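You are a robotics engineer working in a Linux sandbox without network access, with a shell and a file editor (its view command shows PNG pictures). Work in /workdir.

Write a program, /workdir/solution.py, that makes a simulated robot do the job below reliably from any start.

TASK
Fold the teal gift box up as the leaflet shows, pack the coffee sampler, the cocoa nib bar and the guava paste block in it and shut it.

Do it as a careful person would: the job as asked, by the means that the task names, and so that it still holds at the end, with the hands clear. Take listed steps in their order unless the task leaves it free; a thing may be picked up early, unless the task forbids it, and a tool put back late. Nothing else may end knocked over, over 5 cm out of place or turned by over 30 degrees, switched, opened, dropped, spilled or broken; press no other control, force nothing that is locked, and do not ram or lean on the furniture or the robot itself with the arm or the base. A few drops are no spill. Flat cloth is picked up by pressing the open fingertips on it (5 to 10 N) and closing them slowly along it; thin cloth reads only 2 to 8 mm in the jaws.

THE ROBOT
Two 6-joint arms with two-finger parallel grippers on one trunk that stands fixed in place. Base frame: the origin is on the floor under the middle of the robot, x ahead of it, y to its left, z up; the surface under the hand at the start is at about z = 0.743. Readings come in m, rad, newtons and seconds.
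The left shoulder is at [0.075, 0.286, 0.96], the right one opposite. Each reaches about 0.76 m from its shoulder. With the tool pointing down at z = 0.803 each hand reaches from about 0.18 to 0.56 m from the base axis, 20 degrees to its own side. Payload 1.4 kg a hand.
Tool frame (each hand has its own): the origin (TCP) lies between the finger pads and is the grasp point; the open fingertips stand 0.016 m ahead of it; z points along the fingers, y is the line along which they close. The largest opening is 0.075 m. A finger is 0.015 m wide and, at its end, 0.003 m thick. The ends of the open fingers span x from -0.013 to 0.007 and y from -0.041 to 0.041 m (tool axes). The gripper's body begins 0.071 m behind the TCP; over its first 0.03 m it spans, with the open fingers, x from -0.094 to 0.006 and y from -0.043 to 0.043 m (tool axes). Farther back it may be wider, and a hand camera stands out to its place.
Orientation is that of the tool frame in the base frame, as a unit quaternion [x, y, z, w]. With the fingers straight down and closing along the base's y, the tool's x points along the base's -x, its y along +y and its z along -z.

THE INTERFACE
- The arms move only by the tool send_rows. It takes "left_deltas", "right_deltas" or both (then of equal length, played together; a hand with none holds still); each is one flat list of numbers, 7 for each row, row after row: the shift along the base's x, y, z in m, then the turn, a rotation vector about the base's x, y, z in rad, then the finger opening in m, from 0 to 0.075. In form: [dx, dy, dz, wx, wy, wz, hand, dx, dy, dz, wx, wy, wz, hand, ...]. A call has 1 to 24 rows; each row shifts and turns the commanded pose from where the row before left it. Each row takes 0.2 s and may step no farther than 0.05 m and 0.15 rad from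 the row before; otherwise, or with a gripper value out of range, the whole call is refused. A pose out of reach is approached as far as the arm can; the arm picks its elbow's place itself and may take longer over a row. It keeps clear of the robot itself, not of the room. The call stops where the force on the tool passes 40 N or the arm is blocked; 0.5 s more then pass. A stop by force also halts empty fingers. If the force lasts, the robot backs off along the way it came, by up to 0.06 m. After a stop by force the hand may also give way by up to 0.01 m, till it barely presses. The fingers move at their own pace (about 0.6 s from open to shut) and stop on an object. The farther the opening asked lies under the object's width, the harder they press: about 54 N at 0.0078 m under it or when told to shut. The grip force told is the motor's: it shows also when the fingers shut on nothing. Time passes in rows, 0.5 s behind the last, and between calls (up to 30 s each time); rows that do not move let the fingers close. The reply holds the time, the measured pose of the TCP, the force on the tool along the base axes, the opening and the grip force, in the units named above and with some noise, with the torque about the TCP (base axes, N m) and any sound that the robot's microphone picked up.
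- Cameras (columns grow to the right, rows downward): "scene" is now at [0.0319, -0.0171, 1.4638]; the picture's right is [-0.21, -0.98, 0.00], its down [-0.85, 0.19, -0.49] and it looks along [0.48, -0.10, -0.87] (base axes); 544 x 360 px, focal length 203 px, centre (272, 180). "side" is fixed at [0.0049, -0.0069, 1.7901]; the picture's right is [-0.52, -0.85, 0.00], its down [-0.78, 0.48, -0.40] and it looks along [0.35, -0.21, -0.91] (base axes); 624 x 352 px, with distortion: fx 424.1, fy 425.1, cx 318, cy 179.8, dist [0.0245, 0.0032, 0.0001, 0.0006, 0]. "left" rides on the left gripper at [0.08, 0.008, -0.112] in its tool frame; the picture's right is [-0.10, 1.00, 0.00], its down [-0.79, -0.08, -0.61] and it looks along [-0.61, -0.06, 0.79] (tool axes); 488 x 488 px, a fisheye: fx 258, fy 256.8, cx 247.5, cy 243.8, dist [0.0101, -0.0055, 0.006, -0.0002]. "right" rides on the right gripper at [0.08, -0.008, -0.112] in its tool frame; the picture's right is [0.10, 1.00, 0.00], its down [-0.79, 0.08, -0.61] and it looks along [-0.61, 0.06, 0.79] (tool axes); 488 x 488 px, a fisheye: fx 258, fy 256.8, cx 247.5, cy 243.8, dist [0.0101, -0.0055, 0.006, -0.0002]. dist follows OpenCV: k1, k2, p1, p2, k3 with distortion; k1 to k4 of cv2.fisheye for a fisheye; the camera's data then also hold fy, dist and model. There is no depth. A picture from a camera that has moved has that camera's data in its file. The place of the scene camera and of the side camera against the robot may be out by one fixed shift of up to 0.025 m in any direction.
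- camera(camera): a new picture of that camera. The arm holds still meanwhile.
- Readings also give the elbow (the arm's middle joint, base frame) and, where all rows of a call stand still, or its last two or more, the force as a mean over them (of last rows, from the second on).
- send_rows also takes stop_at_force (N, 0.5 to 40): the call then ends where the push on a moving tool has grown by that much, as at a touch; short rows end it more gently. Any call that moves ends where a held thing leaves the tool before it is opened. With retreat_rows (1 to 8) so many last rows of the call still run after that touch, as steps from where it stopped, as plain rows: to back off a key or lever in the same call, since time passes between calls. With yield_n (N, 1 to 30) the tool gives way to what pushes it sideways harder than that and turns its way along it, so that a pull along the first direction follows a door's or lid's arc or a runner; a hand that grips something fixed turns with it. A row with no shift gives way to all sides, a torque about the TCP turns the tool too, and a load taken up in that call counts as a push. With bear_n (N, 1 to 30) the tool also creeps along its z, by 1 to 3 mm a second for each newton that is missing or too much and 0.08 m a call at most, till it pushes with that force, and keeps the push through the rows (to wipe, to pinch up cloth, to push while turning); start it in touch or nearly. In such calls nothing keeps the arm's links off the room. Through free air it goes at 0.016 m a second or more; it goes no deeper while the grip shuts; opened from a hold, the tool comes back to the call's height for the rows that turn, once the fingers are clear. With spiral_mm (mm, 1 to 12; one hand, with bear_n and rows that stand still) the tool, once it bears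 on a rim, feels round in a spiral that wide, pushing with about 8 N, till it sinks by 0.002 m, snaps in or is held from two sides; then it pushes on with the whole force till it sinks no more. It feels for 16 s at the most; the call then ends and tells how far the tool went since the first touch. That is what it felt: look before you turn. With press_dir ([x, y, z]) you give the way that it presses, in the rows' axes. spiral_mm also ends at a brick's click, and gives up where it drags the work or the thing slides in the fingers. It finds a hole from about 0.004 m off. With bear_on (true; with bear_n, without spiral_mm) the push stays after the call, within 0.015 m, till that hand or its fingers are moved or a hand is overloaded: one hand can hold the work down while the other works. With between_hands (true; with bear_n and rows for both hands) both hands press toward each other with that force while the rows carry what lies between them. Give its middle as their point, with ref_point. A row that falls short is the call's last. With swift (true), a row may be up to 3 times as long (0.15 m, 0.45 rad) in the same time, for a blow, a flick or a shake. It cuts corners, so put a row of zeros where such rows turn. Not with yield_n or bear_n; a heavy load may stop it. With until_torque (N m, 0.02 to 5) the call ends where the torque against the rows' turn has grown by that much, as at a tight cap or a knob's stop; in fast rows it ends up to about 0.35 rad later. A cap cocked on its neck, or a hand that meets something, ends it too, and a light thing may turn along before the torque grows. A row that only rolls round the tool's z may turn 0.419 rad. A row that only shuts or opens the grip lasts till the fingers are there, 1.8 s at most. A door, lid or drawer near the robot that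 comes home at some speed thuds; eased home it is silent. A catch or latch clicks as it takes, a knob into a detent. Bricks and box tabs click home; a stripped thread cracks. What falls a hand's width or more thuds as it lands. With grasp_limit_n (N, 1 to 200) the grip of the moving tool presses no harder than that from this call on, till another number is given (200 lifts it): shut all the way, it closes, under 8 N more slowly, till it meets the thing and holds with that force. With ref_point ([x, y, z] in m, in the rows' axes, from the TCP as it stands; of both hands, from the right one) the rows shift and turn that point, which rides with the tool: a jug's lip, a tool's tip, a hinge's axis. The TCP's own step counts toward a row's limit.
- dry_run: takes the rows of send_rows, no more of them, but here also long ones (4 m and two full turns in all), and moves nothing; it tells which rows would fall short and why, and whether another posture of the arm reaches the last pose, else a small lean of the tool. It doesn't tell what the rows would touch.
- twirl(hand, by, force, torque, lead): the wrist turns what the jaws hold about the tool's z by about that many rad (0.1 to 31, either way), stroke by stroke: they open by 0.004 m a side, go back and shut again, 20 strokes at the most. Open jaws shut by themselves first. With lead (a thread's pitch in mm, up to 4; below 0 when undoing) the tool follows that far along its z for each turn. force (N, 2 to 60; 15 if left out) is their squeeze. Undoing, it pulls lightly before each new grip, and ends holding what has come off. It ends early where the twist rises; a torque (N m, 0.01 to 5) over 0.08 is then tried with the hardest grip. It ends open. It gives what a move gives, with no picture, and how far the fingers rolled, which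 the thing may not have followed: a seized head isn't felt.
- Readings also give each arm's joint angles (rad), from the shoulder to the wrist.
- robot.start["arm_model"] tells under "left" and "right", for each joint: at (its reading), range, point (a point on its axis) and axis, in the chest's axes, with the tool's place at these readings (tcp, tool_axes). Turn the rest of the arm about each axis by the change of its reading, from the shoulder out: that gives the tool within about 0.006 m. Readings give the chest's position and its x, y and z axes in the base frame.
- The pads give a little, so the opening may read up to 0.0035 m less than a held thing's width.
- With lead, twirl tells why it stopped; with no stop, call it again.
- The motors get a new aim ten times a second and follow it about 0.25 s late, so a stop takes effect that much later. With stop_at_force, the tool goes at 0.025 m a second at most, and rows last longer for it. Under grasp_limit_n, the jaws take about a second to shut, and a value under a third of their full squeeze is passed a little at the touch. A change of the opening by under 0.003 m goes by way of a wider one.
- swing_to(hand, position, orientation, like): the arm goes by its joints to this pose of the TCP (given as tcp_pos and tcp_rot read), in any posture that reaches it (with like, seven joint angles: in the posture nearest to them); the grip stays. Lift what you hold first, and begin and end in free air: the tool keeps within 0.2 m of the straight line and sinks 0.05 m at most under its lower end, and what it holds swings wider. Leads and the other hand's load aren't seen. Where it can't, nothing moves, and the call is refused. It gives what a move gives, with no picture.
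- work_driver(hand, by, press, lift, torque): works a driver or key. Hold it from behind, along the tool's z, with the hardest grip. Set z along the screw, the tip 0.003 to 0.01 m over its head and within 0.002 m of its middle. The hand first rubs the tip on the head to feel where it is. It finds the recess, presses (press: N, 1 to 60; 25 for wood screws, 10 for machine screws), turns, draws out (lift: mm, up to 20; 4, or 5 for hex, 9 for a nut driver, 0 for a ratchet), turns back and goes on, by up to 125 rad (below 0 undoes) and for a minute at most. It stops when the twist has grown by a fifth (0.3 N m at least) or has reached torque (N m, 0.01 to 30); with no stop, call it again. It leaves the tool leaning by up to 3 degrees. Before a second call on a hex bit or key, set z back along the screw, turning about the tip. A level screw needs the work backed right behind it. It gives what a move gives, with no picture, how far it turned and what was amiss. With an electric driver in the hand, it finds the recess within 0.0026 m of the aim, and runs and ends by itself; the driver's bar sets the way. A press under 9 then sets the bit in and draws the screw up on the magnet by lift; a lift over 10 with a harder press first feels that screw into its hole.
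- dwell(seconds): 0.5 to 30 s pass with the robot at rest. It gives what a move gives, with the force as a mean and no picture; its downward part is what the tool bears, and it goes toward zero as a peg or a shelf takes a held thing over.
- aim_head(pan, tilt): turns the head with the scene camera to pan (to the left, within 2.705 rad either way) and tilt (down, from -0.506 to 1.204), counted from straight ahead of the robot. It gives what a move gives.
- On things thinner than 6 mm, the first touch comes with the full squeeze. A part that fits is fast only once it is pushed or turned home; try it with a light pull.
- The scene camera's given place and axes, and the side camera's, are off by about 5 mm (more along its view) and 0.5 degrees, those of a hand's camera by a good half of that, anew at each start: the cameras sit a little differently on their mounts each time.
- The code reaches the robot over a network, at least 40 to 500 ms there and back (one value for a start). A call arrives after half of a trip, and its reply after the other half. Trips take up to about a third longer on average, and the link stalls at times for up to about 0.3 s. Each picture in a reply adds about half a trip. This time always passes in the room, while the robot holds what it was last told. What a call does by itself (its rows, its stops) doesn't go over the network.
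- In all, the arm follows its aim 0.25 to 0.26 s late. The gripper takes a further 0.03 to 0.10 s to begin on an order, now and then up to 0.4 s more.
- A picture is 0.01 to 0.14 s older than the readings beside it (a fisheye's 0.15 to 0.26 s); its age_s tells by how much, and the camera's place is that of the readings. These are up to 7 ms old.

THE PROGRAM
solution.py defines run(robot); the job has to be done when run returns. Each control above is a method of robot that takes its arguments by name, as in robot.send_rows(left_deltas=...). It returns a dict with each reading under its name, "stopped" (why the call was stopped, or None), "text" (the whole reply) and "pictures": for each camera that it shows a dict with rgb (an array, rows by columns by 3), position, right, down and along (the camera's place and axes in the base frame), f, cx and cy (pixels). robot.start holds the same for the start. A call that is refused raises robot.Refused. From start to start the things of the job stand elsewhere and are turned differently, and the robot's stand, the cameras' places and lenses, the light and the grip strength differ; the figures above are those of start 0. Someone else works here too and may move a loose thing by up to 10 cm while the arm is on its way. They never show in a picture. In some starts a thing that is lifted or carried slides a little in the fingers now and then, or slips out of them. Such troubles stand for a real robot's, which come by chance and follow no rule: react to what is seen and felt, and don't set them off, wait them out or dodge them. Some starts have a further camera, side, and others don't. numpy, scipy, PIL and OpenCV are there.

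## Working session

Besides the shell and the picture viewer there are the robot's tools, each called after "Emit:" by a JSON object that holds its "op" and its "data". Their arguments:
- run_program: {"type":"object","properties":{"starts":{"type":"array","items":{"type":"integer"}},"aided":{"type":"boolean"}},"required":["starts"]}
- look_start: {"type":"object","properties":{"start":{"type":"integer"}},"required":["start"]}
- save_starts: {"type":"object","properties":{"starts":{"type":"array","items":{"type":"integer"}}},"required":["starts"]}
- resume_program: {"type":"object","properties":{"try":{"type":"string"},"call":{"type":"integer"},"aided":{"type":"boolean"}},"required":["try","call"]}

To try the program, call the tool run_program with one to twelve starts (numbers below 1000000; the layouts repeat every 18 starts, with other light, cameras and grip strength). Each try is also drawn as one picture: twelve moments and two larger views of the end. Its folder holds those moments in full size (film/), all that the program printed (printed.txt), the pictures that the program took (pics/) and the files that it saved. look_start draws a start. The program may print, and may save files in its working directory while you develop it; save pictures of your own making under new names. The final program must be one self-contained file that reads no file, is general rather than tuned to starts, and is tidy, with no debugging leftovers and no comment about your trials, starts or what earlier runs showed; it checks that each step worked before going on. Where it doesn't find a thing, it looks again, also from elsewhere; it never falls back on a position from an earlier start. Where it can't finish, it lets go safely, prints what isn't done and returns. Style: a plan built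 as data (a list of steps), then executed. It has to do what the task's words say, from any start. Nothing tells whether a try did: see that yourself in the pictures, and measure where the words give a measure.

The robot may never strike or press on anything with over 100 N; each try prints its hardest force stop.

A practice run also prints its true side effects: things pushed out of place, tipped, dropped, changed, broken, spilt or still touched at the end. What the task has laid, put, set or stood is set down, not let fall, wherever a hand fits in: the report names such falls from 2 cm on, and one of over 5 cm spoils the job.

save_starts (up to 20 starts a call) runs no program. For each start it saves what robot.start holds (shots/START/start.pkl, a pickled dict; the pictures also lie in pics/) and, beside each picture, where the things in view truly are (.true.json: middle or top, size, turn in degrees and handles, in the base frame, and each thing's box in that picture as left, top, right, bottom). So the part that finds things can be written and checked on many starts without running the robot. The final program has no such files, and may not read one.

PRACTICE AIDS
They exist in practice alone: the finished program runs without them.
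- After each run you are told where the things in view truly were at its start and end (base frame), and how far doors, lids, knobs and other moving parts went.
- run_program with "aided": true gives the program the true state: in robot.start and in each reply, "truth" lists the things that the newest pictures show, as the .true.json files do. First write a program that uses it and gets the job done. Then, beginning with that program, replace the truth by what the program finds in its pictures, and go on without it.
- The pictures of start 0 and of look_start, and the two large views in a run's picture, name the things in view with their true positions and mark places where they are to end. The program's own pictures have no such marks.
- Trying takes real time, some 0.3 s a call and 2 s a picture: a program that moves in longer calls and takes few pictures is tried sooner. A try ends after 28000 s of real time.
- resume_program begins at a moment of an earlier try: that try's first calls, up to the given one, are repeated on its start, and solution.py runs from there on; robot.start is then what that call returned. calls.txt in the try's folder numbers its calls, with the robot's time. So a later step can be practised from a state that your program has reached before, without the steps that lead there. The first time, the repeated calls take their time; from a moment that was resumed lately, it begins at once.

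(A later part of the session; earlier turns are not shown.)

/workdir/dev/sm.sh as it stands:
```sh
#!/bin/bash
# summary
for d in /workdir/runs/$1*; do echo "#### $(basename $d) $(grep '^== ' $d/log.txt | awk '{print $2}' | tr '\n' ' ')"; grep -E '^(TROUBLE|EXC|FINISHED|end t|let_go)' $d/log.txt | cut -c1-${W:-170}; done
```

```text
truly, parts that move: teal gift box left inner wall turns from 90 (shut) to 0 (open) degrees: 0 at the start, 0 to 39.4 on the way, 17.6 at the end; teal gift box left wall top turns from 90 (shut) to 0 (open) degrees: 0 at the start, -1.2 to 6.5 on the way, 0.6 at the end; teal gift box left back ear turns from 90 (shut) to 0 (open) degrees: 0 at the start, -2.4 to 149.4 on the way, 84.3 at the end; teal gift box right outer wall turns from 90 (shut) to 0 (open) degrees: 0 at the start, -2 to 90.6 on the way, 27.6 at the end; teal gift box left outer wall turns from 90 (shut) to 0 (open) degrees: 0 at the start, -0.1 to 85.9 on the way, 12.3 at the end; teal gift box right back ear turns from 90 (shut) to 0 (open) degrees: 0 at the start, -2.3 to 157.1 on the way, 69.8 at the end; teal gift box right wall top turns from 90 (shut) to 0 (open) degrees: 0 at the start, -0.2 to 68.7 on the way, 36.2 at the end; teal gift box back wall turns from 90 (shut) to 0 (open) degrees: -0 at the start, -0 to 88.8 on the way, 88.8 at the end

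start 39: the program ran to its end; ended at 1430 s after 617 calls; force stops 1, the hardest at 40 N; side effects: none; picture: runs/071_start39/film.png
truly, at the start (base frame, m): teal gift box middle [0.289, -0.123, 0.744], turned -72.0 degrees; coffee sampler middle [0.252, 0.208, 0.753], turned 72.0 degrees; teal gift box inside top [0.293, -0.122, 0.746], turned -72.0 degrees; cocoa nib bar middle [0.404, 0.147, 0.751], turned 98.0 degrees; guava paste block middle [0.321, -0.471, 0.751], turned 154.0 degrees; teal gift box left wall top middle [0.237, 0.035, 0.744], turned to 0.0 degrees (shut 90.0, open 0.0); teal gift box left inner wall middle [0.226, 0.069, 0.744], turned to 0.0 degrees (shut 90.0, open 0.0); teal gift box left outer wall middle [0.248, 0.001, 0.744], turned to 0.0 degrees (shut 90.0, open 0.0); teal gift box right outer wall middle [0.33, -0.248, 0.744], turned to 0.0 degrees (shut 90.0, open 0.0); teal gift box left back ear middle [0.339, 0.022, 0.744], turned to 0.0 degrees (shut 90.0, open 0.0); teal gift box right wall top middle [0.341, -0.282, 0.744], turned to 0.0 degrees (shut 90.0, open 0.0); teal gift box right back ear middle [0.416, -0.21, 0.744], turned to 0.0 degrees (shut 90.0, open 0.0); teal gift box right front ear middle [0.239, -0.268, 0.744], turned to -0.0 degrees (shut 90.0, open 0.0); teal gift box right inner wall middle [0.352, -0.315, 0.744], turned to 0.0 degrees (shut 90.0, open 0.0); teal gift box left front ear middle [0.163, -0.036, 0.744], turned to -0.0 degrees (shut 90.0, open 0.0); teal gift box back wall middle [0.379, -0.094, 0.744], turned to -0.0 degrees (shut 90.0, open 0.0)
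truly, at the end (base frame, m): teal gift box middle [0.466, -0.005, 0.744], turned -74.0 degrees; coffee sampler middle [0.381, 0.377, 0.753], turned 90.0 degrees; teal gift box inside top [0.469, -0.004, 0.746], turned -74.0 degrees; cocoa nib bar middle [0.5, 0.379, 0.751], turned 91.0 degrees; guava paste block middle [0.321, -0.471, 0.751], turned 154.0 degrees; teal gift box left inner wall middle [0.414, 0.178, 0.788], turned to 22.3 degrees (shut 90.0, open 0.0); teal gift box left lid wing middle [0.523, 0.126, 0.867], turned to 0.8 degrees (shut 90.0, open 0.0); teal gift box left wall top middle [0.421, 0.152, 0.766], turned to 0.7 degrees (shut 90.0, open 0.0); teal gift box right wall top middle [0.505, -0.142, 0.796], turned to 24.6 degrees (shut 90.0, open 0.0); teal gift box right inner wall middle [0.498, -0.12, 0.82], turned to 67.2 degrees (shut 90.0, open 0.0); teal gift box left outer wall middle [0.43, 0.119, 0.755], turned to 17.9 degrees (shut 90.0, open 0.0); teal gift box left back ear middle [0.479, 0.104, 0.781], turned to 75.7 degrees (shut 90.0, open 0.0); teal gift box right front ear middle [0.44, -0.105, 0.785], turned to 103.5 degrees (shut 90.0, open 0.0); teal gift box left front ear middle [0.391, 0.069, 0.785], turned to 95.3 degrees (shut 90.0, open 0.0); teal gift box right outer wall middle [0.498, -0.121, 0.769], turned to 48.4 degrees (shut 90.0, open 0.0); teal gift box right lid wing middle [0.583, -0.087, 0.867], turned to 0.8 degrees (shut 90.0, open 0.0)
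truly, parts that move: teal gift box left wall top turns from 90 (shut) to 0 (open) degrees: 0 at the start, -0.4 to 5.3 on the way, 0.7 at the end; teal gift box left inner wall turns from 90 (shut) to 0 (open) degrees: 0 at the start, -0.2 to 46.9 on the way, 22.3 at the end; teal gift box left outer wall turns from 90 (shut) to 0 (open) degrees: 0 at the start, -0.1 to 84.2 on the way, 17.9 at the end; teal gift box right outer wall turns from 90 (shut) to 0 (open) degrees: 0 at the start, -0.2 to 91 on the way, 48.4 at the end; teal gift box left back ear turns from 90 (shut) to 0 (open) degrees: 0 at the start, -4.2 to 145.8 on the way, 75.7 at the end; teal gift box right wall top turns from 90 (shut) to 0 (open) degrees: 0 at the start, -0.6 to 52.3 on the way, 24.6 at the end; teal gift box right back ear turns from 90 (shut) to 0 (open) degrees: 0 at the start, -0.8 to 152.2 on the way, 86.7 at the end; teal gift box right front ear turns from 90 (shut) to 0 (open) degrees: -0 at the start, -14.4 to 172 on the way, 103.5 at the end

start 41: the program ran to its end; ended at 180 s after 120 calls; force stops 0; side effects: none; picture: runs/071_start41/film.png
truly, at the start (base frame, m): teal gift box middle [0.333, -0.039, 0.744], turned -77.0 degrees; coffee sampler middle [0.297, 0.297, 0.753], turned 82.0 degrees; teal gift box inside top [0.337, -0.038, 0.746], turned -77.0 degrees; cocoa nib bar middle [0.559, 0.209, 0.751], turned 137.0 degrees; guava paste block middle [0.296, -0.336, 0.751], turned 175.0 degrees; teal gift box left wall top middle [0.294, 0.124, 0.744], turned to 0.0 degrees (shut 90.0, open 0.0); teal gift box left inner wall middle [0.286, 0.158, 0.744], turned to 0.0 degrees (shut 90.0, open 0.0); teal gift box left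 outer wall middle [0.303, 0.089, 0.744], turned to 0.0 degrees (shut 90.0, open 0.0); teal gift box right outer wall middle [0.364, -0.166, 0.744], turned to 0.0 degrees (shut 90.0, open 0.0); teal gift box front wall middle [0.242, -0.06, 0.744], turned to 0.0 degrees (shut 90.0, open 0.0); teal gift box right front ear middle [0.272, -0.179, 0.744], turned to -0.0 degrees (shut 90.0, open 0.0); teal gift box left back ear middle [0.395, 0.102, 0.744], turned to 0.0 degrees (shut 90.0, open 0.0); teal gift box right wall top middle [0.372, -0.201, 0.744], turned to 0.0 degrees (shut 90.0, open 0.0); teal gift box left front ear middle [0.214, 0.059, 0.744], turned to -0.0 degrees (shut 90.0, open 0.0); teal gift box back wall middle [0.425, -0.017, 0.744], turned to -0.0 degrees (shut 90.0, open 0.0); teal gift box right back ear middle [0.452, -0.136, 0.744], turned to 0.0 degrees (shut 90.0, open 0.0)
truly, at the end (base frame, m): teal gift box middle [0.333, -0.039, 0.744], turned -77.0 degrees; coffee sampler middle [0.342, 0.376, 0.753], turned 90.0 degrees; teal gift box inside top [0.337, -0.038, 0.746], turned -77.0 degrees; cocoa nib bar middle [0.467, 0.375, 0.751], turned 90.0 degrees; guava paste block middle [0.309, -0.378, 0.751], turned 90.0 degrees; teal gift box right inner wall middle [0.38, -0.235, 0.744], turned to 0.0 degrees (shut 90.0, open 0.0); teal gift box left inner wall middle [0.286, 0.158, 0.744], turned to 0.0 degrees (shut 90.0, open 0.0); teal gift box right wall top middle [0.372, -0.201, 0.744], turned to 0.0 degrees (shut 90.0, open 0.0); teal gift box right front ear middle [0.272, -0.179, 0.744], turned to -0.0 degrees (shut 90.0, open 0.0); teal gift box left wall top middle [0.294, 0.124, 0.744], turned to 0.0 degrees (shut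 90.0, open 0.0); teal gift box right outer wall middle [0.364, -0.166, 0.744], turned to 0.0 degrees (shut 90.0, open 0.0); teal gift box left outer wall middle [0.303, 0.089, 0.744], turned to 0.0 degrees (shut 90.0, open 0.0); teal gift box left back ear middle [0.395, 0.102, 0.744], turned to 0.0 degrees (shut 90.0, open 0.0); teal gift box left front ear middle [0.214, 0.059, 0.744], turned to -0.0 degrees (shut 90.0, open 0.0); teal gift box left lid wing middle [0.489, 0.113, 0.744], turned to 0.0 degrees (shut 90.0, open 0.0); teal gift box right back ear middle [0.452, -0.136, 0.744], turned to 0.0 degrees (shut 90.0, open 0.0)
truly, parts that move: teal gift box left wall top turns from 90 (shut) to 0 (open) degrees: 0 at the start, 0 to 0 on the way, 0 at the end; teal gift box left inner wall turns from 90 (shut) to 0 (open) degrees: 0 at the start, 0 to 0 on the way, 0 at the end; teal gift box left outer wall turns from 90 (shut) to 0 (open) degrees: 0 at the start, 0 to 0 on the way, 0 at the end; teal gift box right outer wall turns from 90 (shut) to 0 (open) degrees: 0 at the start, 0 to 0 on the way, 0 at the end; teal gift box front wall turns from 90 (shut) to 0 (open) degrees: 0 at the start, 0 to 0 on the way, 0 at the end; teal gift box right front ear turns from 90 (shut) to 0 (open) degrees: -0 at the start, -0 to -0 on the way, -0 at the end; teal gift box left back ear turns from 90 (shut) to 0 (open) degrees: 0 at the start, 0 to 0 on the way, 0 at the end; teal gift box right wall top turns from 90 (shut) to 0 (open) degrees: 0 at the start, 0 to 0 on the way, 0 at the end

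start 44: the program ran to its end; ended at 1501 s after 803 calls; force stops 1, the hardest at 40 N; side effects: none; picture: runs/071_start44/film.png
truly, at the start (base frame, m): teal gift box middle [0.453, 0.06, 0.744], turned -124.0 degrees; coffee sampler middle [0.321, 0.226, 0.753], turned 84.0 degrees; teal gift box inside top [0.456, 0.057, 0.746], turned -124.0 degrees; cocoa nib bar middle [0.571, 0.402, 0.751], turned -58.0 degrees; guava paste block middle [0.509, -0.345, 0.751], turned 114.0 degrees; teal gift box right front ear middle [0.308, 0.009, 0.744], turned to -0.0 degrees (shut 90.0, open 0.0); teal gift box right inner wall middle [0.341, -0.109, 0.744], turned to 0.0 degrees (shut 90.0, open 0.0); teal gift box right wall top middle [0.361, -0.079, 0.744], turned to 0.0 degrees (shut 90.0, open 0.0); teal gift box front wall middle [0.375, 0.111, 0.744], turned to 0.0 degrees (shut 90.0, open 0.0); teal gift box left front ear middle [0.444, 0.213, 0.744], turned to -0.0 degrees (shut 90.0, open 0.0); teal gift box right outer wall middle [0.381, -0.05, 0.744], turned to 0.0 degrees (shut 90.0, open 0.0); teal gift box left outer wall middle [0.526, 0.169, 0.744], turned to 0.0 degrees (shut 90.0, open 0.0); teal gift box right back ear middle [0.463, -0.094, 0.744], turned to 0.0 degrees (shut 90.0, open 0.0); teal gift box left wall top middle [0.545, 0.199, 0.744], turned to 0.0 degrees (shut 90.0, open 0.0); teal gift box left inner wall middle [0.565, 0.228, 0.744], turned to 0.0 degrees (shut 90.0, open 0.0); teal gift box back wall middle [0.532, 0.008, 0.744], turned to -0.0 degrees (shut 90.0, open 0.0)
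truly, at the end (base frame, m): teal gift box middle [0.358, 0.043, 0.744], turned -98.0 degrees; coffee sampler middle [0.37, 0.097, 0.756], turned 82.0 degrees; teal gift box inside top [0.362, 0.042, 0.746], turned -98.0 degrees; cocoa nib bar middle [0.368, 0.046, 0.754], turned -104.0 degrees; guava paste block middle [0.362, -0.011, 0.754], turned 79.0 degrees; teal gift box left lid wing middle [0.413, 0.126, 0.871], turned to 82.5 degrees (shut 90.0, open 0.0); teal gift box left wall top middle [0.371, 0.137, 0.81], turned to 89.3 degrees (shut 90.0, open 0.0); teal gift box left front ear middle [0.337, 0.142, 0.776], turned to 89.5 degrees (shut 90.0, open 0.0); teal gift box left outer wall middle [0.372, 0.14, 0.777], turned to 89.6 degrees (shut 90.0, open 0.0); teal gift box left inner wall middle [0.371, 0.133, 0.778], turned to 90.1 degrees (shut 90.0, open 0.0); teal gift box left back ear middle [0.406, 0.132, 0.777], turned to 89.5 degrees (shut 90.0, open 0.0); teal gift box right lid wing middle [0.39, -0.063, 0.871], turned to 56.3 degrees (shut 90.0, open 0.0); teal gift box tuck flap middle [0.4, 0.037, 0.938], turned to 74.9 degrees (shut 90.0, open 0.0); teal gift box right wall top middle [0.345, -0.052, 0.809], turned to 91.8 degrees (shut 90.0, open 0.0); teal gift box right outer wall middle [0.344, -0.055, 0.777], turned to 89.6 degrees (shut 90.0, open 0.0); teal gift box lid middle [0.424, 0.033, 0.869], turned to -1.2 degrees (shut 90.0, open 0.0)
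truly, parts that move: teal gift box right front ear turns from 90 (shut) to 0 (open) degrees: -0 at the start, -15.4 to 172 on the way, 89.5 at the end; teal gift box right inner wall turns from 90 (shut) to 0 (open) degrees: 0 at the start, -0.1 to 111.3 on the way, 87.6 at the end; teal gift box right wall top turns from 90 (shut) to 0 (open) degrees: 0 at the start, -1.1 to 93.9 on the way, 91.8 at the end; teal gift box front wall turns from 90 (shut) to 0 (open) degrees: 0 at the start, 0 to 143.5 on the way, 90 at the end; teal gift box left front ear turns from 90 (shut) to 0 (open) degrees: -0 at the start, -15.4 to 162.3 on the way, 89.5 at the end; teal gift box right outer wall turns from 90 (shut) to 0 (open) degrees: 0 at the start, -1.1 to 90.7 on the way, 89.6 at the end; teal gift box left outer wall turns from 90 (shut) to 0 (open) degrees: 0 at the start, -0.1 to 91.1 on the way, 89.6 at the end; teal gift box right back ear turns from 90 (shut) to 0 (open) degrees: 0 at the start, -2.6 to 148.4 on the way, 89.5 at the end

start 46: the program ran to its end; ended at 164 s after 103 calls; force stops 0; side effects: none; picture: runs/071_start46/film.png
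truly, at the start (base frame, m): teal gift box middle [0.294, -0.003, 0.744], turned -106.0 degrees; coffee sampler middle [0.523, 0.189, 0.753], turned -86.0 degrees; teal gift box inside top [0.297, -0.004, 0.746], turned -106.0 degrees; cocoa nib bar middle [0.396, 0.335, 0.751], turned -76.0 degrees; guava paste block middle [0.217, -0.305, 0.751], turned -53.0 degrees; teal gift box left inner wall middle [0.35, 0.191, 0.744], turned to 0.0 degrees (shut 90.0, open 0.0); teal gift box right outer wall middle [0.257, -0.129, 0.744], turned to 0.0 degrees (shut 90.0, open 0.0); teal gift box right back ear middle [0.348, -0.147, 0.744], turned to 0.0 degrees (shut 90.0, open 0.0); teal gift box left wall top middle [0.34, 0.157, 0.744], turned to 0.0 degrees (shut 90.0, open 0.0); teal gift box right wall top middle [0.247, -0.163, 0.744], turned to 0.0 degrees (shut 90.0, open 0.0); teal gift box left outer wall middle [0.33, 0.123, 0.744], turned to 0.0 degrees (shut 90.0, open 0.0); teal gift box right inner wall middle [0.237, -0.197, 0.744], turned to 0.0 degrees (shut 90.0, open 0.0); teal gift box back wall middle [0.384, -0.029, 0.744], turned to -0.0 degrees (shut 90.0, open 0.0); teal gift box right front ear middle [0.17, -0.095, 0.744], turned to -0.0 degrees (shut 90.0, open 0.0); teal gift box left back ear middle [0.417, 0.088, 0.744], turned to 0.0 degrees (shut 90.0, open 0.0); teal gift box right lid wing middle [0.442, -0.162, 0.744], turned to 0.0 degrees (shut 90.0, open 0.0)
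truly, at the end (base frame, m): teal gift box middle [0.294, -0.003, 0.744], turned -106.0 degrees; coffee sampler middle [0.523, 0.373, 0.753], turned -91.0 degrees; teal gift box inside top [0.297, -0.004, 0.746], turned -106.0 degrees; cocoa nib bar middle [0.396, 0.335, 0.751], turned -76.0 degrees; guava paste block middle [0.309, -0.382, 0.751], turned -91.0 degrees; teal gift box left inner wall middle [0.35, 0.191, 0.744], turned to 0.0 degrees (shut 90.0, open 0.0); teal gift box right inner wall middle [0.237, -0.197, 0.744], turned to 0.0 degrees (shut 90.0, open 0.0); teal gift box left wall top middle [0.34, 0.157, 0.744], turned to 0.0 degrees (shut 90.0, open 0.0); teal gift box left front ear middle [0.239, 0.14, 0.744], turned to -0.0 degrees (shut 90.0, open 0.0); teal gift box right wall top middle [0.247, -0.163, 0.744], turned to 0.0 degrees (shut 90.0, open 0.0); teal gift box left outer wall middle [0.33, 0.123, 0.744], turned to 0.0 degrees (shut 90.0, open 0.0); teal gift box right back ear middle [0.348, -0.147, 0.744], turned to 0.0 degrees (shut 90.0, open 0.0); teal gift box right outer wall middle [0.257, -0.129, 0.744], turned to 0.0 degrees (shut 90.0, open 0.0); teal gift box right lid wing middle [0.442, -0.162, 0.744], turned to 0.0 degrees (shut 90.0, open 0.0); teal gift box left back ear middle [0.417, 0.088, 0.744], turned to 0.0 degrees (shut 90.0, open 0.0); teal gift box right front ear middle [0.17, -0.095, 0.744], turned to -0.0 degrees (shut 90.0, open 0.0)
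truly, parts that move: teal gift box left inner wall turns from 90 (shut) to 0 (open) degrees: 0 at the start, 0 to 0 on the way, 0 at the end; teal gift box right outer wall turns from 90 (shut) to 0 (open) degrees: 0 at the start, 0 to 0 on the way, 0 at the end; teal gift box right back ear turns from 90 (shut) to 0 (open) degrees: 0 at the start, 0 to 0 on the way, 0 at the end; teal gift box left wall top turns from 90 (shut) to 0 (open) degrees: 0 at the start, 0 to 0 on the way, 0 at the end; teal gift box right wall top turns from 90 (shut) to 0 (open) degrees: 0 at the start, 0 to 0 on the way, 0 at the end; teal gift box left outer wall turns from 90 (shut) to 0 (open) degrees: 0 at the start, 0 to 0 on the way, 0 at the end; teal gift box right inner wall turns from 90 (shut) to 0 (open) degrees: 0 at the start, 0 to 0 on the way, 0 at the end; teal gift box back wall turns from 90 (shut) to 0 (open) degrees: -0 at the start, -0 to -0 on the way, -0 at the end

start 47: the program ran to its end; ended at 134 s after 81 calls; force stops 0; side effects: none; picture: runs/071_start47/film.png
truly, at the start (base frame, m): teal gift box middle [0.263, -0.136, 0.744], turned -122.0 degrees; coffee sampler middle [0.22, 0.16, 0.753], turned -90.0 degrees; teal gift box inside top [0.267, -0.138, 0.746], turned -122.0 degrees; cocoa nib bar middle [0.485, 0.256, 0.751], turned -20.0 degrees; guava paste block middle [0.38, -0.412, 0.751], turned 143.0 degrees; teal gift box left front ear middle [0.249, 0.016, 0.744], turned to -0.0 degrees (shut 90.0, open 0.0); teal gift box right back ear middle [0.278, -0.289, 0.744], turned to 0.0 degrees (shut 90.0, open 0.0); teal gift box back wall middle [0.344, -0.186, 0.744], turned to -0.0 degrees (shut 90.0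, open 0.0); teal gift box left wall top middle [0.351, 0.006, 0.744], turned to 0.0 degrees (shut 90.0, open 0.0); teal gift box left outer wall middle [0.332, -0.025, 0.744], turned to 0.0 degrees (shut 90.0, open 0.0); teal gift box left inner wall middle [0.369, 0.036, 0.744], turned to 0.0 degrees (shut 90.0, open 0.0); teal gift box right lid wing middle [0.365, -0.329, 0.744], turned to 0.0 degrees (shut 90.0, open 0.0); teal gift box lid middle [0.422, -0.234, 0.744], turned to -0.0 degrees (shut 90.0, open 0.0); teal gift box right outer wall middle [0.195, -0.248, 0.744], turned to 0.0 degrees (shut 90.0, open 0.0); teal gift box right wall top middle [0.176, -0.279, 0.744], turned to 0.0 degrees (shut 90.0, open 0.0); teal gift box front wall middle [0.184, -0.087, 0.744], turned to 0.0 degrees (shut 90.0, open 0.0)
truly, at the end (base frame, m): teal gift box middle [0.263, -0.136, 0.744], turned -122.0 degrees; coffee sampler middle [0.339, 0.372, 0.753], turned -90.0 degrees; teal gift box inside top [0.267, -0.138, 0.746], turned -122.0 degrees; cocoa nib bar middle [0.485, 0.256, 0.751], turned -20.0 degrees; guava paste block middle [0.38, -0.412, 0.751], turned 143.0 degrees; teal gift box right lid wing middle [0.365, -0.329, 0.744], turned to 0.0 degrees (shut 90.0, open 0.0); teal gift box right back ear middle [0.278, -0.289, 0.744], turned to 0.0 degrees (shut 90.0, open 0.0); teal gift box right wall top middle [0.176, -0.279, 0.744], turned to 0.0 degrees (shut 90.0, open 0.0); teal gift box right outer wall middle [0.195, -0.248, 0.744], turned to 0.0 degrees (shut 90.0, open 0.0); teal gift box right inner wall middle [0.158, -0.309, 0.744], turned to 0.0 degrees (shut 90.0, open 0.0); teal gift box lid middle [0.422, -0.234, 0.744], turned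 to -0.0 degrees (shut 90.0, open 0.0); teal gift box back wall middle [0.344, -0.186, 0.744], turned to -0.0 degrees (shut 90.0, open 0.0); teal gift box tuck flap middle [0.498, -0.28, 0.744], turned to -0.0 degrees (shut 90.0, open 0.0); teal gift box right front ear middle [0.12, -0.192, 0.744], turned to -0.0 degrees (shut 90.0, open 0.0); teal gift box left lid wing middle [0.481, -0.14, 0.744], turned to 0.0 degrees (shut 90.0, open 0.0); teal gift box left back ear middle [0.407, -0.081, 0.744], turned to 0.0 degrees (shut 90.0, open 0.0)
truly, parts that move: teal gift box left front ear turns from 90 (shut) to 0 (open) degrees: -0 at the start, -0 to -0 on the way, -0 at the end; teal gift box right back ear turns from 90 (shut) to 0 (open) degrees: 0 at the start, 0 to 0 on the way, 0 at the end; teal gift box back wall turns from 90 (shut) to 0 (open) degrees: -0 at the start, -0 to -0 on the way, -0 at the end; teal gift box left wall top turns from 90 (shut) to 0 (open) degrees: 0 at the start, 0 to 0 on the way, 0 at the end; teal gift box left outer wall turns from 90 (shut) to 0 (open) degrees: 0 at the start, 0 to 0 on the way, 0 at the end; teal gift box left inner wall turns from 90 (shut) to 0 (open) degrees: 0 at the start, 0 to 0 on the way, 0 at the end; teal gift box right lid wing turns from 90 (shut) to 0 (open) degrees: 0 at the start, 0 to 0 on the way, 0 at the end; teal gift box lid turns from 90 (shut) to 0 (open) degrees: -0 at the start, -0 to -0 on the way, -0 at the end

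start 48: the program ran to its end; ended at 131 s after 82 calls; force stops 0; side effects: none; picture: runs/071_start48/film.png
truly, at the start (base frame, m): teal gift box middle [0.356, 0.123, 0.744], turned -124.0 degrees; coffee sampler middle [0.235, 0.32, 0.753], turned 31.0 degrees; teal gift box inside top [0.359, 0.121, 0.746], turned -124.0 degrees; cocoa nib bar middle [0.405, 0.344, 0.751], turned -47.0 degrees; guava paste block middle [0.434, -0.264, 0.751], turned 62.0 degrees; teal gift box right wall top middle [0.263, -0.015, 0.744], turned to 0.0 degrees (shut 90.0, open 0.0); teal gift box right outer wall middle [0.283, 0.014, 0.744], turned to 0.0 degrees (shut 90.0, open 0.0); teal gift box right inner wall middle [0.244, -0.045, 0.744], turned to 0.0 degrees (shut 90.0, open 0.0); teal gift box left front ear middle [0.347, 0.277, 0.744], turned to -0.0 degrees (shut 90.0, open 0.0); teal gift box right back ear middle [0.365, -0.03, 0.744], turned to 0.0 degrees (shut 90.0, open 0.0); teal gift box right front ear middle [0.211, 0.073, 0.744], turned to -0.0 degrees (shut 90.0, open 0.0); teal gift box front wall middle [0.278, 0.175, 0.744], turned to 0.0 degrees (shut 90.0, open 0.0); teal gift box left outer wall middle [0.429, 0.232, 0.744], turned to 0.0 degrees (shut 90.0, open 0.0); teal gift box left wall top middle [0.448, 0.262, 0.744], turned to 0.0 degrees (shut 90.0, open 0.0); teal gift box left inner wall middle [0.468, 0.292, 0.744], turned to 0.0 degrees (shut 90.0, open 0.0); teal gift box back wall middle [0.434, 0.071, 0.744], turned to -0.0 degrees (shut 90.0, open 0.0)
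truly, at the end (base frame, m): teal gift box middle [0.356, 0.123, 0.744], turned -124.0 degrees; coffee sampler middle [0.323, 0.444, 0.753], turned 89.0 degrees; teal gift box inside top [0.359, 0.121, 0.746], turned -124.0 degrees; cocoa nib bar middle [0.405, 0.344, 0.751], turned -47.0 degrees; guava paste block middle [0.434, -0.264, 0.751], turned 62.0 degrees; teal gift box left front ear middle [0.347, 0.277, 0.744], turned to -0.0 degrees (shut 90.0, open 0.0); teal gift box left inner wall middle [0.468, 0.292, 0.744], turned to 0.0 degrees (shut 90.0, open 0.0); teal gift box left wall top middle [0.448, 0.262, 0.744], turned to 0.0 degrees (shut 90.0, open 0.0); teal gift box left outer wall middle [0.429, 0.232, 0.744], turned to 0.0 degrees (shut 90.0, open 0.0); teal gift box right lid wing middle [0.45, -0.073, 0.744], turned to 0.0 degrees (shut 90.0, open 0.0); teal gift box right inner wall middle [0.244, -0.045, 0.744], turned to 0.0 degrees (shut 90.0, open 0.0); teal gift box right back ear middle [0.365, -0.03, 0.744], turned to 0.0 degrees (shut 90.0, open 0.0); teal gift box front wall middle [0.278, 0.175, 0.744], turned to 0.0 degrees (shut 90.0, open 0.0); teal gift box right wall top middle [0.263, -0.015, 0.744], turned to 0.0 degrees (shut 90.0, open 0.0); teal gift box right outer wall middle [0.283, 0.014, 0.744], turned to 0.0 degrees (shut 90.0, open 0.0); teal gift box left back ear middle [0.501, 0.174, 0.744], turned to 0.0 degrees (shut 90.0, open 0.0)
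truly, parts that move: teal gift box right wall top turns from 90 (shut) to 0 (open) degrees: 0 at the start, 0 to 0 on the way, 0 at the end; teal gift box right outer wall turns from 90 (shut) to 0 (open) degrees: 0 at the start, 0 to 0 on the way, 0 at the end; teal gift box right inner wall turns from 90 (shut) to 0 (open) degrees: 0 at the start, 0 to 0 on the way, 0 at the end; teal gift box left front ear turns from 90 (shut) to 0 (open) degrees: -0 at the start, -0 to -0 on the way, -0 at the end; teal gift box right back ear turns from 90 (shut) to 0 (open) degrees: 0 at the start, 0 to 0 on the way, 0 at the end; teal gift box right front ear turns from 90 (shut) to 0 (open) degrees: -0 at the start, -0 to -0 on the way, -0 at the end; teal gift box front wall turns from 90 (shut) to 0 (open) degrees: 0 at the start, 0 to 0 on the way, 0 at the end; teal gift box left outer wall turns from 90 (shut) to 0 (open) degrees: 0 at the start, 0 to 0 on the way, 0 at the end

start 49: the program ran to its end; ended at 2717 s after 1305 calls; force stops 0; side effects: none; picture: runs/071_start49/film.png
truly, at the start (base frame, m): teal gift box middle [0.537, -0.005, 0.744], turned 125.0 degrees; coffee sampler middle [0.397, 0.261, 0.753], turned 68.0 degrees; teal gift box inside top [0.534, -0.007, 0.746], turned 125.0 degrees; cocoa nib bar middle [0.57, 0.272, 0.751], turned -86.0 degrees; guava paste block middle [0.433, -0.356, 0.751], turned 151.0 degrees; teal gift box tuck flap middle [0.311, -0.162, 0.744], turned to -0.0 degrees (shut 90.0, open 0.0); teal gift box lid middle [0.384, -0.111, 0.744], turned to -0.0 degrees (shut 90.0, open 0.0); teal gift box right lid wing middle [0.32, -0.02, 0.744], turned to 0.0 degrees (shut 90.0,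 open 0.0); teal gift box back wall middle [0.459, -0.059, 0.744], turned to -0.0 degrees (shut 90.0, open 0.0); teal gift box left lid wing middle [0.446, -0.203, 0.744], turned to 0.0 degrees (shut 90.0, open 0.0); teal gift box right back ear middle [0.391, 0.043, 0.744], turned to 0.0 degrees (shut 90.0, open 0.0); teal gift box left back ear middle [0.53, -0.158, 0.744], turned to 0.0 degrees (shut 90.0, open 0.0); teal gift box right outer wall middle [0.462, 0.103, 0.744], turned to 0.0 degrees (shut 90.0, open 0.0); teal gift box right wall top middle [0.442, 0.132, 0.744], turned to 0.0 degrees (shut 90.0, open 0.0); teal gift box right inner wall middle [0.422, 0.161, 0.744], turned to 0.0 degrees (shut 90.0, open 0.0); teal gift box left outer wall middle [0.612, -0.113, 0.744], turned to 0.0 degrees (shut 90.0, open 0.0)
truly, at the end (base frame, m): teal gift box middle [0.601, -0.128, 0.744], turned -83.0 degrees; coffee sampler middle [0.591, -0.072, 0.756], turned 98.0 degrees; teal gift box inside top [0.605, -0.128, 0.746], turned -83.0 degrees; cocoa nib bar middle [0.588, -0.133, 0.754], turned -81.0 degrees; guava paste block middle [0.602, -0.197, 0.754], turned 97.0 degrees; teal gift box right front ear middle [0.579, -0.227, 0.775], turned to 89.6 degrees (shut 90.0, open 0.0); teal gift box right lid wing middle [0.61, -0.214, 0.831], turned to 92.6 degrees (shut 90.0, open 0.0); teal gift box tuck flap middle [0.551, -0.134, 0.866], turned to 87.0 degrees (shut 90.0, open 0.0); teal gift box right wall top middle [0.612, -0.223, 0.81], turned to 80.8 degrees (shut 90.0, open 0.0); teal gift box right outer wall middle [0.613, -0.226, 0.777], turned to 89.7 degrees (shut 90.0, open 0.0); teal gift box right inner wall middle [0.612, -0.219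, 0.779], turned to 98.5 degrees (shut 90.0, open 0.0); teal gift box front wall middle [0.541, -0.135, 0.777], turned to 91.1 degrees (shut 90.0, open 0.0); teal gift box right back ear middle [0.645, -0.219, 0.775], turned to 89.6 degrees (shut 90.0, open 0.0); teal gift box lid middle [0.616, -0.127, 0.849], turned to 48.2 degrees (shut 90.0, open 0.0); teal gift box left wall top middle [0.59, -0.034, 0.81], turned to 88.4 degrees (shut 90.0, open 0.0); teal gift box left lid wing middle [0.59, -0.043, 0.831], turned to 92.7 degrees (shut 90.0, open 0.0)
truly, parts that move: teal gift box tuck flap turns from 90 (shut) to 0 (open) degrees: -0 at the start, -0.5 to 148.3 on the way, 87 at the end; teal gift box lid turns from 90 (shut) to 0 (open) degrees: -0 at the start, -4 to 80 on the way, 48.2 at the end; teal gift box right lid wing turns from 90 (shut) to 0 (open) degrees: 0 at the start, -7.4 to 156.2 on the way, 92.6 at the end; teal gift box back wall turns from 90 (shut) to 0 (open) degrees: -0 at the start, -0 to 91.2 on the way, 91.1 at the end; teal gift box left lid wing turns from 90 (shut) to 0 (open) degrees: 0 at the start, -6.6 to 158.8 on the way, 92.7 at the end; teal gift box right back ear turns from 90 (shut) to 0 (open) degrees: 0 at the start, -7.4 to 155.5 on the way, 89.6 at the end; teal gift box left back ear turns from 90 (shut) to 0 (open) degrees: 0 at the start, -2.8 to 158 on the way, 89.6 at the end; teal gift box right outer wall turns from 90 (shut) to 0 (open) degrees: 0 at the start, -2.1 to 90.5 on the way, 89.7 at the end

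start 50: the program ran to its end; ended at 1590 s after 862 calls; force stops 0; side effects: none; picture: runs/071_start50/film.png
truly, at the start (base frame, m): teal gift box middle [0.488, 0.061, 0.744], turned 73.0 degrees; coffee sampler middle [0.232, 0.424, 0.753], turned 39.0 degrees; teal gift box inside top [0.484, 0.063, 0.746], turned 73.0 degrees; cocoa nib bar middle [0.242, 0.301, 0.751], turned 61.0 degrees; guava paste block middle [0.39, -0.302, 0.751], turned -29.0 degrees; teal gift box left lid wing middle [0.277, 0.009, 0.744], turned to 0.0 degrees (shut 90.0, open 0.0); teal gift box right lid wing middle [0.341, 0.222, 0.744], turned to 0.0 degrees (shut 90.0, open 0.0); teal gift box left back ear middle [0.364, -0.029, 0.744], turned to 0.0 degrees (shut 90.0, open 0.0); teal gift box right back ear middle [0.434, 0.205, 0.744], turned to 0.0 degrees (shut 90.0, open 0.0); teal gift box lid middle [0.309, 0.115, 0.744], turned to -0.0 degrees (shut 90.0, open 0.0); teal gift box back wall middle [0.398, 0.089, 0.744], turned to -0.0 degrees (shut 90.0, open 0.0); teal gift box left wall top middle [0.44, -0.098, 0.744], turned to 0.0 degrees (shut 90.0, open 0.0); teal gift box left outer wall middle [0.45, -0.064, 0.744], turned to 0.0 degrees (shut 90.0, open 0.0); teal gift box left inner wall middle [0.43, -0.132, 0.744], turned to 0.0 degrees (shut 90.0, open 0.0); teal gift box tuck flap middle [0.224, 0.141, 0.744], turned to -0.0 degrees (shut 90.0, open 0.0); teal gift box right inner wall middle [0.546, 0.255, 0.744], turned to 0.0 degrees (shut 90.0, open 0.0)
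truly, at the end (base frame, m): teal gift box middle [0.424, -0.009, 0.744], turned -91.0 degrees; coffee sampler middle [0.232, 0.424, 0.753], turned 39.0 degrees; teal gift box inside top [0.428, -0.009, 0.746], turned -91.0 degrees; cocoa nib bar middle [0.356, 0.412, 0.751], turned 89.0 degrees; guava paste block middle [0.414, -0.377, 0.751], turned -89.0 degrees; teal gift box right lid wing middle [0.492, -0.121, 0.87], turned to -0.4 degrees (shut 90.0, open 0.0); teal gift box left lid wing middle [0.495, 0.101, 0.87], turned to 1.0 degrees (shut 90.0, open 0.0); teal gift box right wall top middle [0.423, -0.104, 0.81], turned to 81.3 degrees (shut 90.0, open 0.0); teal gift box left wall top middle [0.425, 0.086, 0.809], turned to 91.7 degrees (shut 90.0, open 0.0); teal gift box right outer wall middle [0.423, -0.108, 0.777], turned to 89.6 degrees (shut 90.0, open 0.0); teal gift box left outer wall middle [0.425, 0.089, 0.777], turned to 89.6 degrees (shut 90.0, open 0.0); teal gift box left front ear middle [0.392, 0.087, 0.775], turned to 89.5 degrees (shut 90.0, open 0.0); teal gift box right front ear middle [0.389, -0.104, 0.775], turned to 89.6 degrees (shut 90.0, open 0.0); teal gift box right inner wall middle [0.423, -0.1, 0.779], turned to 98.0 degrees (shut 90.0, open 0.0); teal gift box left inner wall middle [0.425, 0.082, 0.777], turned to 87.7 degrees (shut 90.0, open 0.0); teal gift box right back ear middle [0.459, -0.105, 0.777], turned to 89.5 degrees (shut 90.0, open 0.0)
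truly, parts that move: teal gift box left lid wing turns from 90 (shut) to 0 (open) degrees: 0 at the start, -1.1 to 8 on the way, 1 at the end; teal gift box right lid wing turns from 90 (shut) to 0 (open) degrees: 0 at the start, -5 to 1.2 on the way, -0.4 at the end; teal gift box left back ear turns from 90 (shut) to 0 (open) degrees: 0 at the start, -4.8 to 160.8 on the way, 89.5 at the end; teal gift box right back ear turns from 90 (shut) to 0 (open) degrees: 0 at the start, -8.3 to 151.1 on the way, 89.5 at the end; teal gift box lid turns from 90 (shut) to 0 (open) degrees: -0 at the start, -1 to 0.4 on the way, 0.4 at the end; teal gift box back wall turns from 90 (shut) to 0 (open) degrees: -0 at the start, -0 to 87.5 on the way, 86.2 at the end; teal gift box left wall top turns from 90 (shut) to 0 (open) degrees: 0 at the start, -1.3 to 97.9 on the way, 91.7 at the end; teal gift box left outer wall turns from 90 (shut) to 0 (open) degrees: 0 at the start, -0.1 to 90.5 on the way, 89.6 at the end

start 51: the program ran to its end; ended at 188 s after 121 calls; force stops 0; side effects: none; picture: runs/071_start51/film.png
truly, at the start (base frame, m): teal gift box middle [0.304, -0.134, 0.744], turned -95.0 degrees; coffee sampler middle [0.54, 0.139, 0.753], turned 22.0 degrees; teal gift box inside top [0.308, -0.134, 0.746], turned -95.0 degrees; cocoa nib bar middle [0.482, 0.284, 0.751], turned 160.0 degrees; guava paste block middle [0.285, -0.43, 0.751], turned -169.0 degrees; teal gift box right back ear middle [0.386, -0.264, 0.744], turned to 0.0 degrees (shut 90.0, open 0.0); teal gift box right outer wall middle [0.293, -0.265, 0.744], turned to 0.0 degrees (shut 90.0, open 0.0); teal gift box back wall middle [0.398, -0.142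, 0.744], turned to -0.0 degrees (shut 90.0, open 0.0); teal gift box right wall top middle [0.29, -0.3, 0.744], turned to 0.0 degrees (shut 90.0, open 0.0); teal gift box right inner wall middle [0.287, -0.336, 0.744], turned to 0.0 degrees (shut 90.0, open 0.0); teal gift box right front ear middle [0.202, -0.249, 0.744], turned to -0.0 degrees (shut 90.0, open 0.0); teal gift box right lid wing middle [0.482, -0.26, 0.744], turned to 0.0 degrees (shut 90.0, open 0.0); teal gift box front wall middle [0.211, -0.126, 0.744], turned to 0.0 degrees (shut 90.0, open 0.0); teal gift box lid middle [0.49, -0.149, 0.744], turned to -0.0 degrees (shut 90.0, open 0.0); teal gift box left back ear middle [0.406, -0.02, 0.744], turned to 0.0 degrees (shut 90.0, open 0.0); teal gift box left outer wall middle [0.315, -0.004, 0.744], turned to 0.0 degrees (shut 90.0, open 0.0)
truly, at the end (base frame, m): teal gift box middle [0.304, -0.134, 0.744], turned -95.0 degrees; coffee sampler middle [0.417, 0.38, 0.753], turned 90.0 degrees; teal gift box inside top [0.308, -0.134, 0.746], turned -95.0 degrees; cocoa nib bar middle [0.533, 0.382, 0.751], turned 91.0 degrees; guava paste block middle [0.325, -0.442, 0.751], turned -90.0 degrees; teal gift box right inner wall middle [0.287, -0.336, 0.744], turned to 0.0 degrees (shut 90.0, open 0.0); teal gift box right wall top middle [0.29, -0.3, 0.744], turned to 0.0 degrees (shut 90.0, open 0.0); teal gift box right outer wall middle [0.293, -0.265, 0.744], turned to 0.0 degrees (shut 90.0, open 0.0); teal gift box right back ear middle [0.386, -0.264, 0.744], turned to 0.0 degrees (shut 90.0, open 0.0); teal gift box right front ear middle [0.202, -0.249, 0.744], turned to -0.0 degrees (shut 90.0, open 0.0); teal gift box left inner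 wall middle [0.321, 0.067, 0.744], turned to 0.0 degrees (shut 90.0, open 0.0); teal gift box right lid wing middle [0.482, -0.26, 0.744], turned to 0.0 degrees (shut 90.0, open 0.0); teal gift box left wall top middle [0.318, 0.032, 0.744], turned to 0.0 degrees (shut 90.0, open 0.0); teal gift box left outer wall middle [0.315, -0.004, 0.744], turned to 0.0 degrees (shut 90.0, open 0.0); teal gift box left front ear middle [0.222, -0.004, 0.744], turned to -0.0 degrees (shut 90.0, open 0.0); teal gift box back wall middle [0.398, -0.142, 0.744], turned to -0.0 degrees (shut 90.0, open 0.0)
truly, parts that move: teal gift box right back ear turns from 90 (shut) to 0 (open) degrees: 0 at the start, 0 to 0 on the way, 0 at the end; teal gift box right outer wall turns from 90 (shut) to 0 (open) degrees: 0 at the start, 0 to 0 on the way, 0 at the end; teal gift box back wall turns from 90 (shut) to 0 (open) degrees: -0 at the start, -0 to -0 on the way, -0 at the end; teal gift box right wall top turns from 90 (shut) to 0 (open) degrees: 0 at the start, 0 to 0 on the way, 0 at the end; teal gift box right inner wall turns from 90 (shut) to 0 (open) degrees: 0 at the start, 0 to 0 on the way, 0 at the end; teal gift box right front ear turns from 90 (shut) to 0 (open) degrees: -0 at the start, -0 to -0 on the way, -0 at the end; teal gift box right lid wing turns from 90 (shut) to 0 (open) degrees: 0 at the start, 0 to 0 on the way, 0 at the end; teal gift box front wall turns from 90 (shut) to 0 (open) degrees: 0 at the start, 0 to 0 on the way, 0 at the end
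```

```bash
cd /workdir/dev; ./sm.sh 071
```

```text
#### 071_start36 0a 1a 2a 4a 5a 6a 7a 7b 8a 8b 9a 9b 9c 9d 10a 11a 12a 13a 14a 15a 16a 17a 18a 19a 20a 21a 22a 23a 24a 25a 26a 
FINISHED
end t= 1502.2
#### 071_start37 0a 1a 3a 4a 5a 6a 6b 7a 7b 7c 8a 8b 8c 9a 9b 9c 9d 10a 11a 12a 13a 14a 15a 16a 17a 18a 18b 18c 
TROUBLE Trouble('stopped in row 3 (right hand): the force on the tool passed its limit at 40 N (the readings ['side_wall:1405', 'press_home:1386', 'go:746']
EXC Trouble('it did not work in 3 tries') ['perform:1687']
end t= 1288.5
#### 071_start38 0a 2a 3a 4a 5a 6a 7a 7b 7c 8a 8b 8c 8d 8e 9a 9b 9c 10a 11a 12a 13a 14a 15a 16a 17a 18a 18b 18c 
TROUBLE Trouble('the right side flap did not roll over') ['side_wall:1405']
TROUBLE Trouble('the hand missed the front wall') ['carry_by_front:1089']
TROUBLE Trouble('the right side flap did not roll over') ['side_wall:1405']
EXC Trouble('it did not work in 3 tries') ['perform:1687']
end t= 1425.5
#### 071_start39 0a 1a 2a 4a 5a 6a 6b 7a 8a 8b 9a 9b 9c 9d 10a 11a 12a 13a 14a 15a 16a 17a 18a 18b 18c 
TROUBLE Trouble('the right side flap did not roll over') ['side_wall:1405']
TROUBLE Trouble('the right side flap did not roll over') ['side_wall:1405']
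TROUBLE Trouble('the right side flap did not roll over') ['side_wall:1405']
EXC Trouble('it did not work in 3 tries') ['perform:1687']
end t= 1429.2
#### 071_start41 0a 1a 2a 3a 3b 3c 3d 
EXC Trouble('it did not work in 4 tries') ['perform:1687']
end t= 179.3
#### 071_start44 0a 1a 4a 4b 5a 6a 7a 8a 8b 9a 9b 9c 9d 10a 11a 12a 13a 14a 15a 16a 17a 18a 19a 19b 20a 21a 22a 23a 24a 25a 25b 25c 
TROUBLE Trouble('stopped in row 4 (left hand): the force on the tool passed its limit at 40 N (the readings  ['side_wall:1405', 'press_home:1378', 'go:746']
EXC Trouble('it did not work in 3 tries') ['perform:1687']
end t= 1501.3
#### 071_start46 0a 1a 3a 3b 3c 3d 
EXC Trouble('it did not work in 4 tries') ['perform:1687']
end t= 164.2
#### 071_start47 0a 1a 1b 1c 1d 
EXC Trouble('it did not work in 4 tries') ['perform:1687']
end t= 133.8
#### 071_start48 0a 1a 1b 1c 1d 
EXC Trouble('it did not work in 4 tries') ['perform:1687']
end t= 130.4
#### 071_start49 0a 1a 2a 3a 4a 4b 4c 4d 4e 4f 4g 4h 4i 4j 5a 6a 7a 7b 8a 8b 9a 9b 9c 9d 10a 11a 12a 13a 14a 15a 16a 17a 18a 19a 20a 21a 22a 23a 23b 23c 24a 25a 26a 26b 26c 26d 
TROUBLE Trouble('the hand missed the front wall') ['carry_by_front:1089']
TROUBLE Trouble('the hand missed the front wall') ['carry_by_front:1089']
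TROUBLE Trouble('the hand missed the front wall') ['carry_by_front:1089']
TROUBLE Trouble('the hand missed the front wall') ['carry_by_front:1089']
TROUBLE Trouble('the hand missed the front wall') ['carry_by_front:1089']
TROUBLE Trouble('the hand missed the front wall') ['carry_by_front:1089']
TROUBLE Trouble('the right hand cannot reach') ['shut:1557', 'lower_lid:1532', 'go:746']
TROUBLE Trouble('the hand missed the front wall') ['carry_by_front:1089']
TROUBLE Trouble('the hand missed the front wall') ['carry_by_front:1089']
TROUBLE Trouble('the hand missed the front wall') ['carry_by_front:1089']
TROUBLE Trouble('the right hand cannot reach') ['shut:1557', 'lower_lid:1532', 'go:746']
EXC Trouble('it did not work in 4 tries') ['perform:1687']
end t= 2716.3
#### 071_start50 0a 2a 2b 3a 4a 4b 4c 4d 4e 4f 4g 4h 4i 4j 5a 6a 6b 7a 7b 8a 8b 8c 8d 8e 8f 9a 9b 9c 10a 11a 12a 13a 14a 15a 16a 17a 18a 19a 20a 20b 20c 20d 
EXC Trouble('it did not work in 4 tries') ['perform:1687']
end t= 1589.4
#### 071_start51 0a 1a 2a 3a 3b 3c 3d 
TROUBLE Trouble('stopped in row 2 (right hand): the held thing left the tool; the commanded pose is now the  ['set_aside:987', 'put_down:967', 'swing:276']
EXC Trouble('it did not work in 4 tries') ['perform:1687']
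end t= 187.7
```

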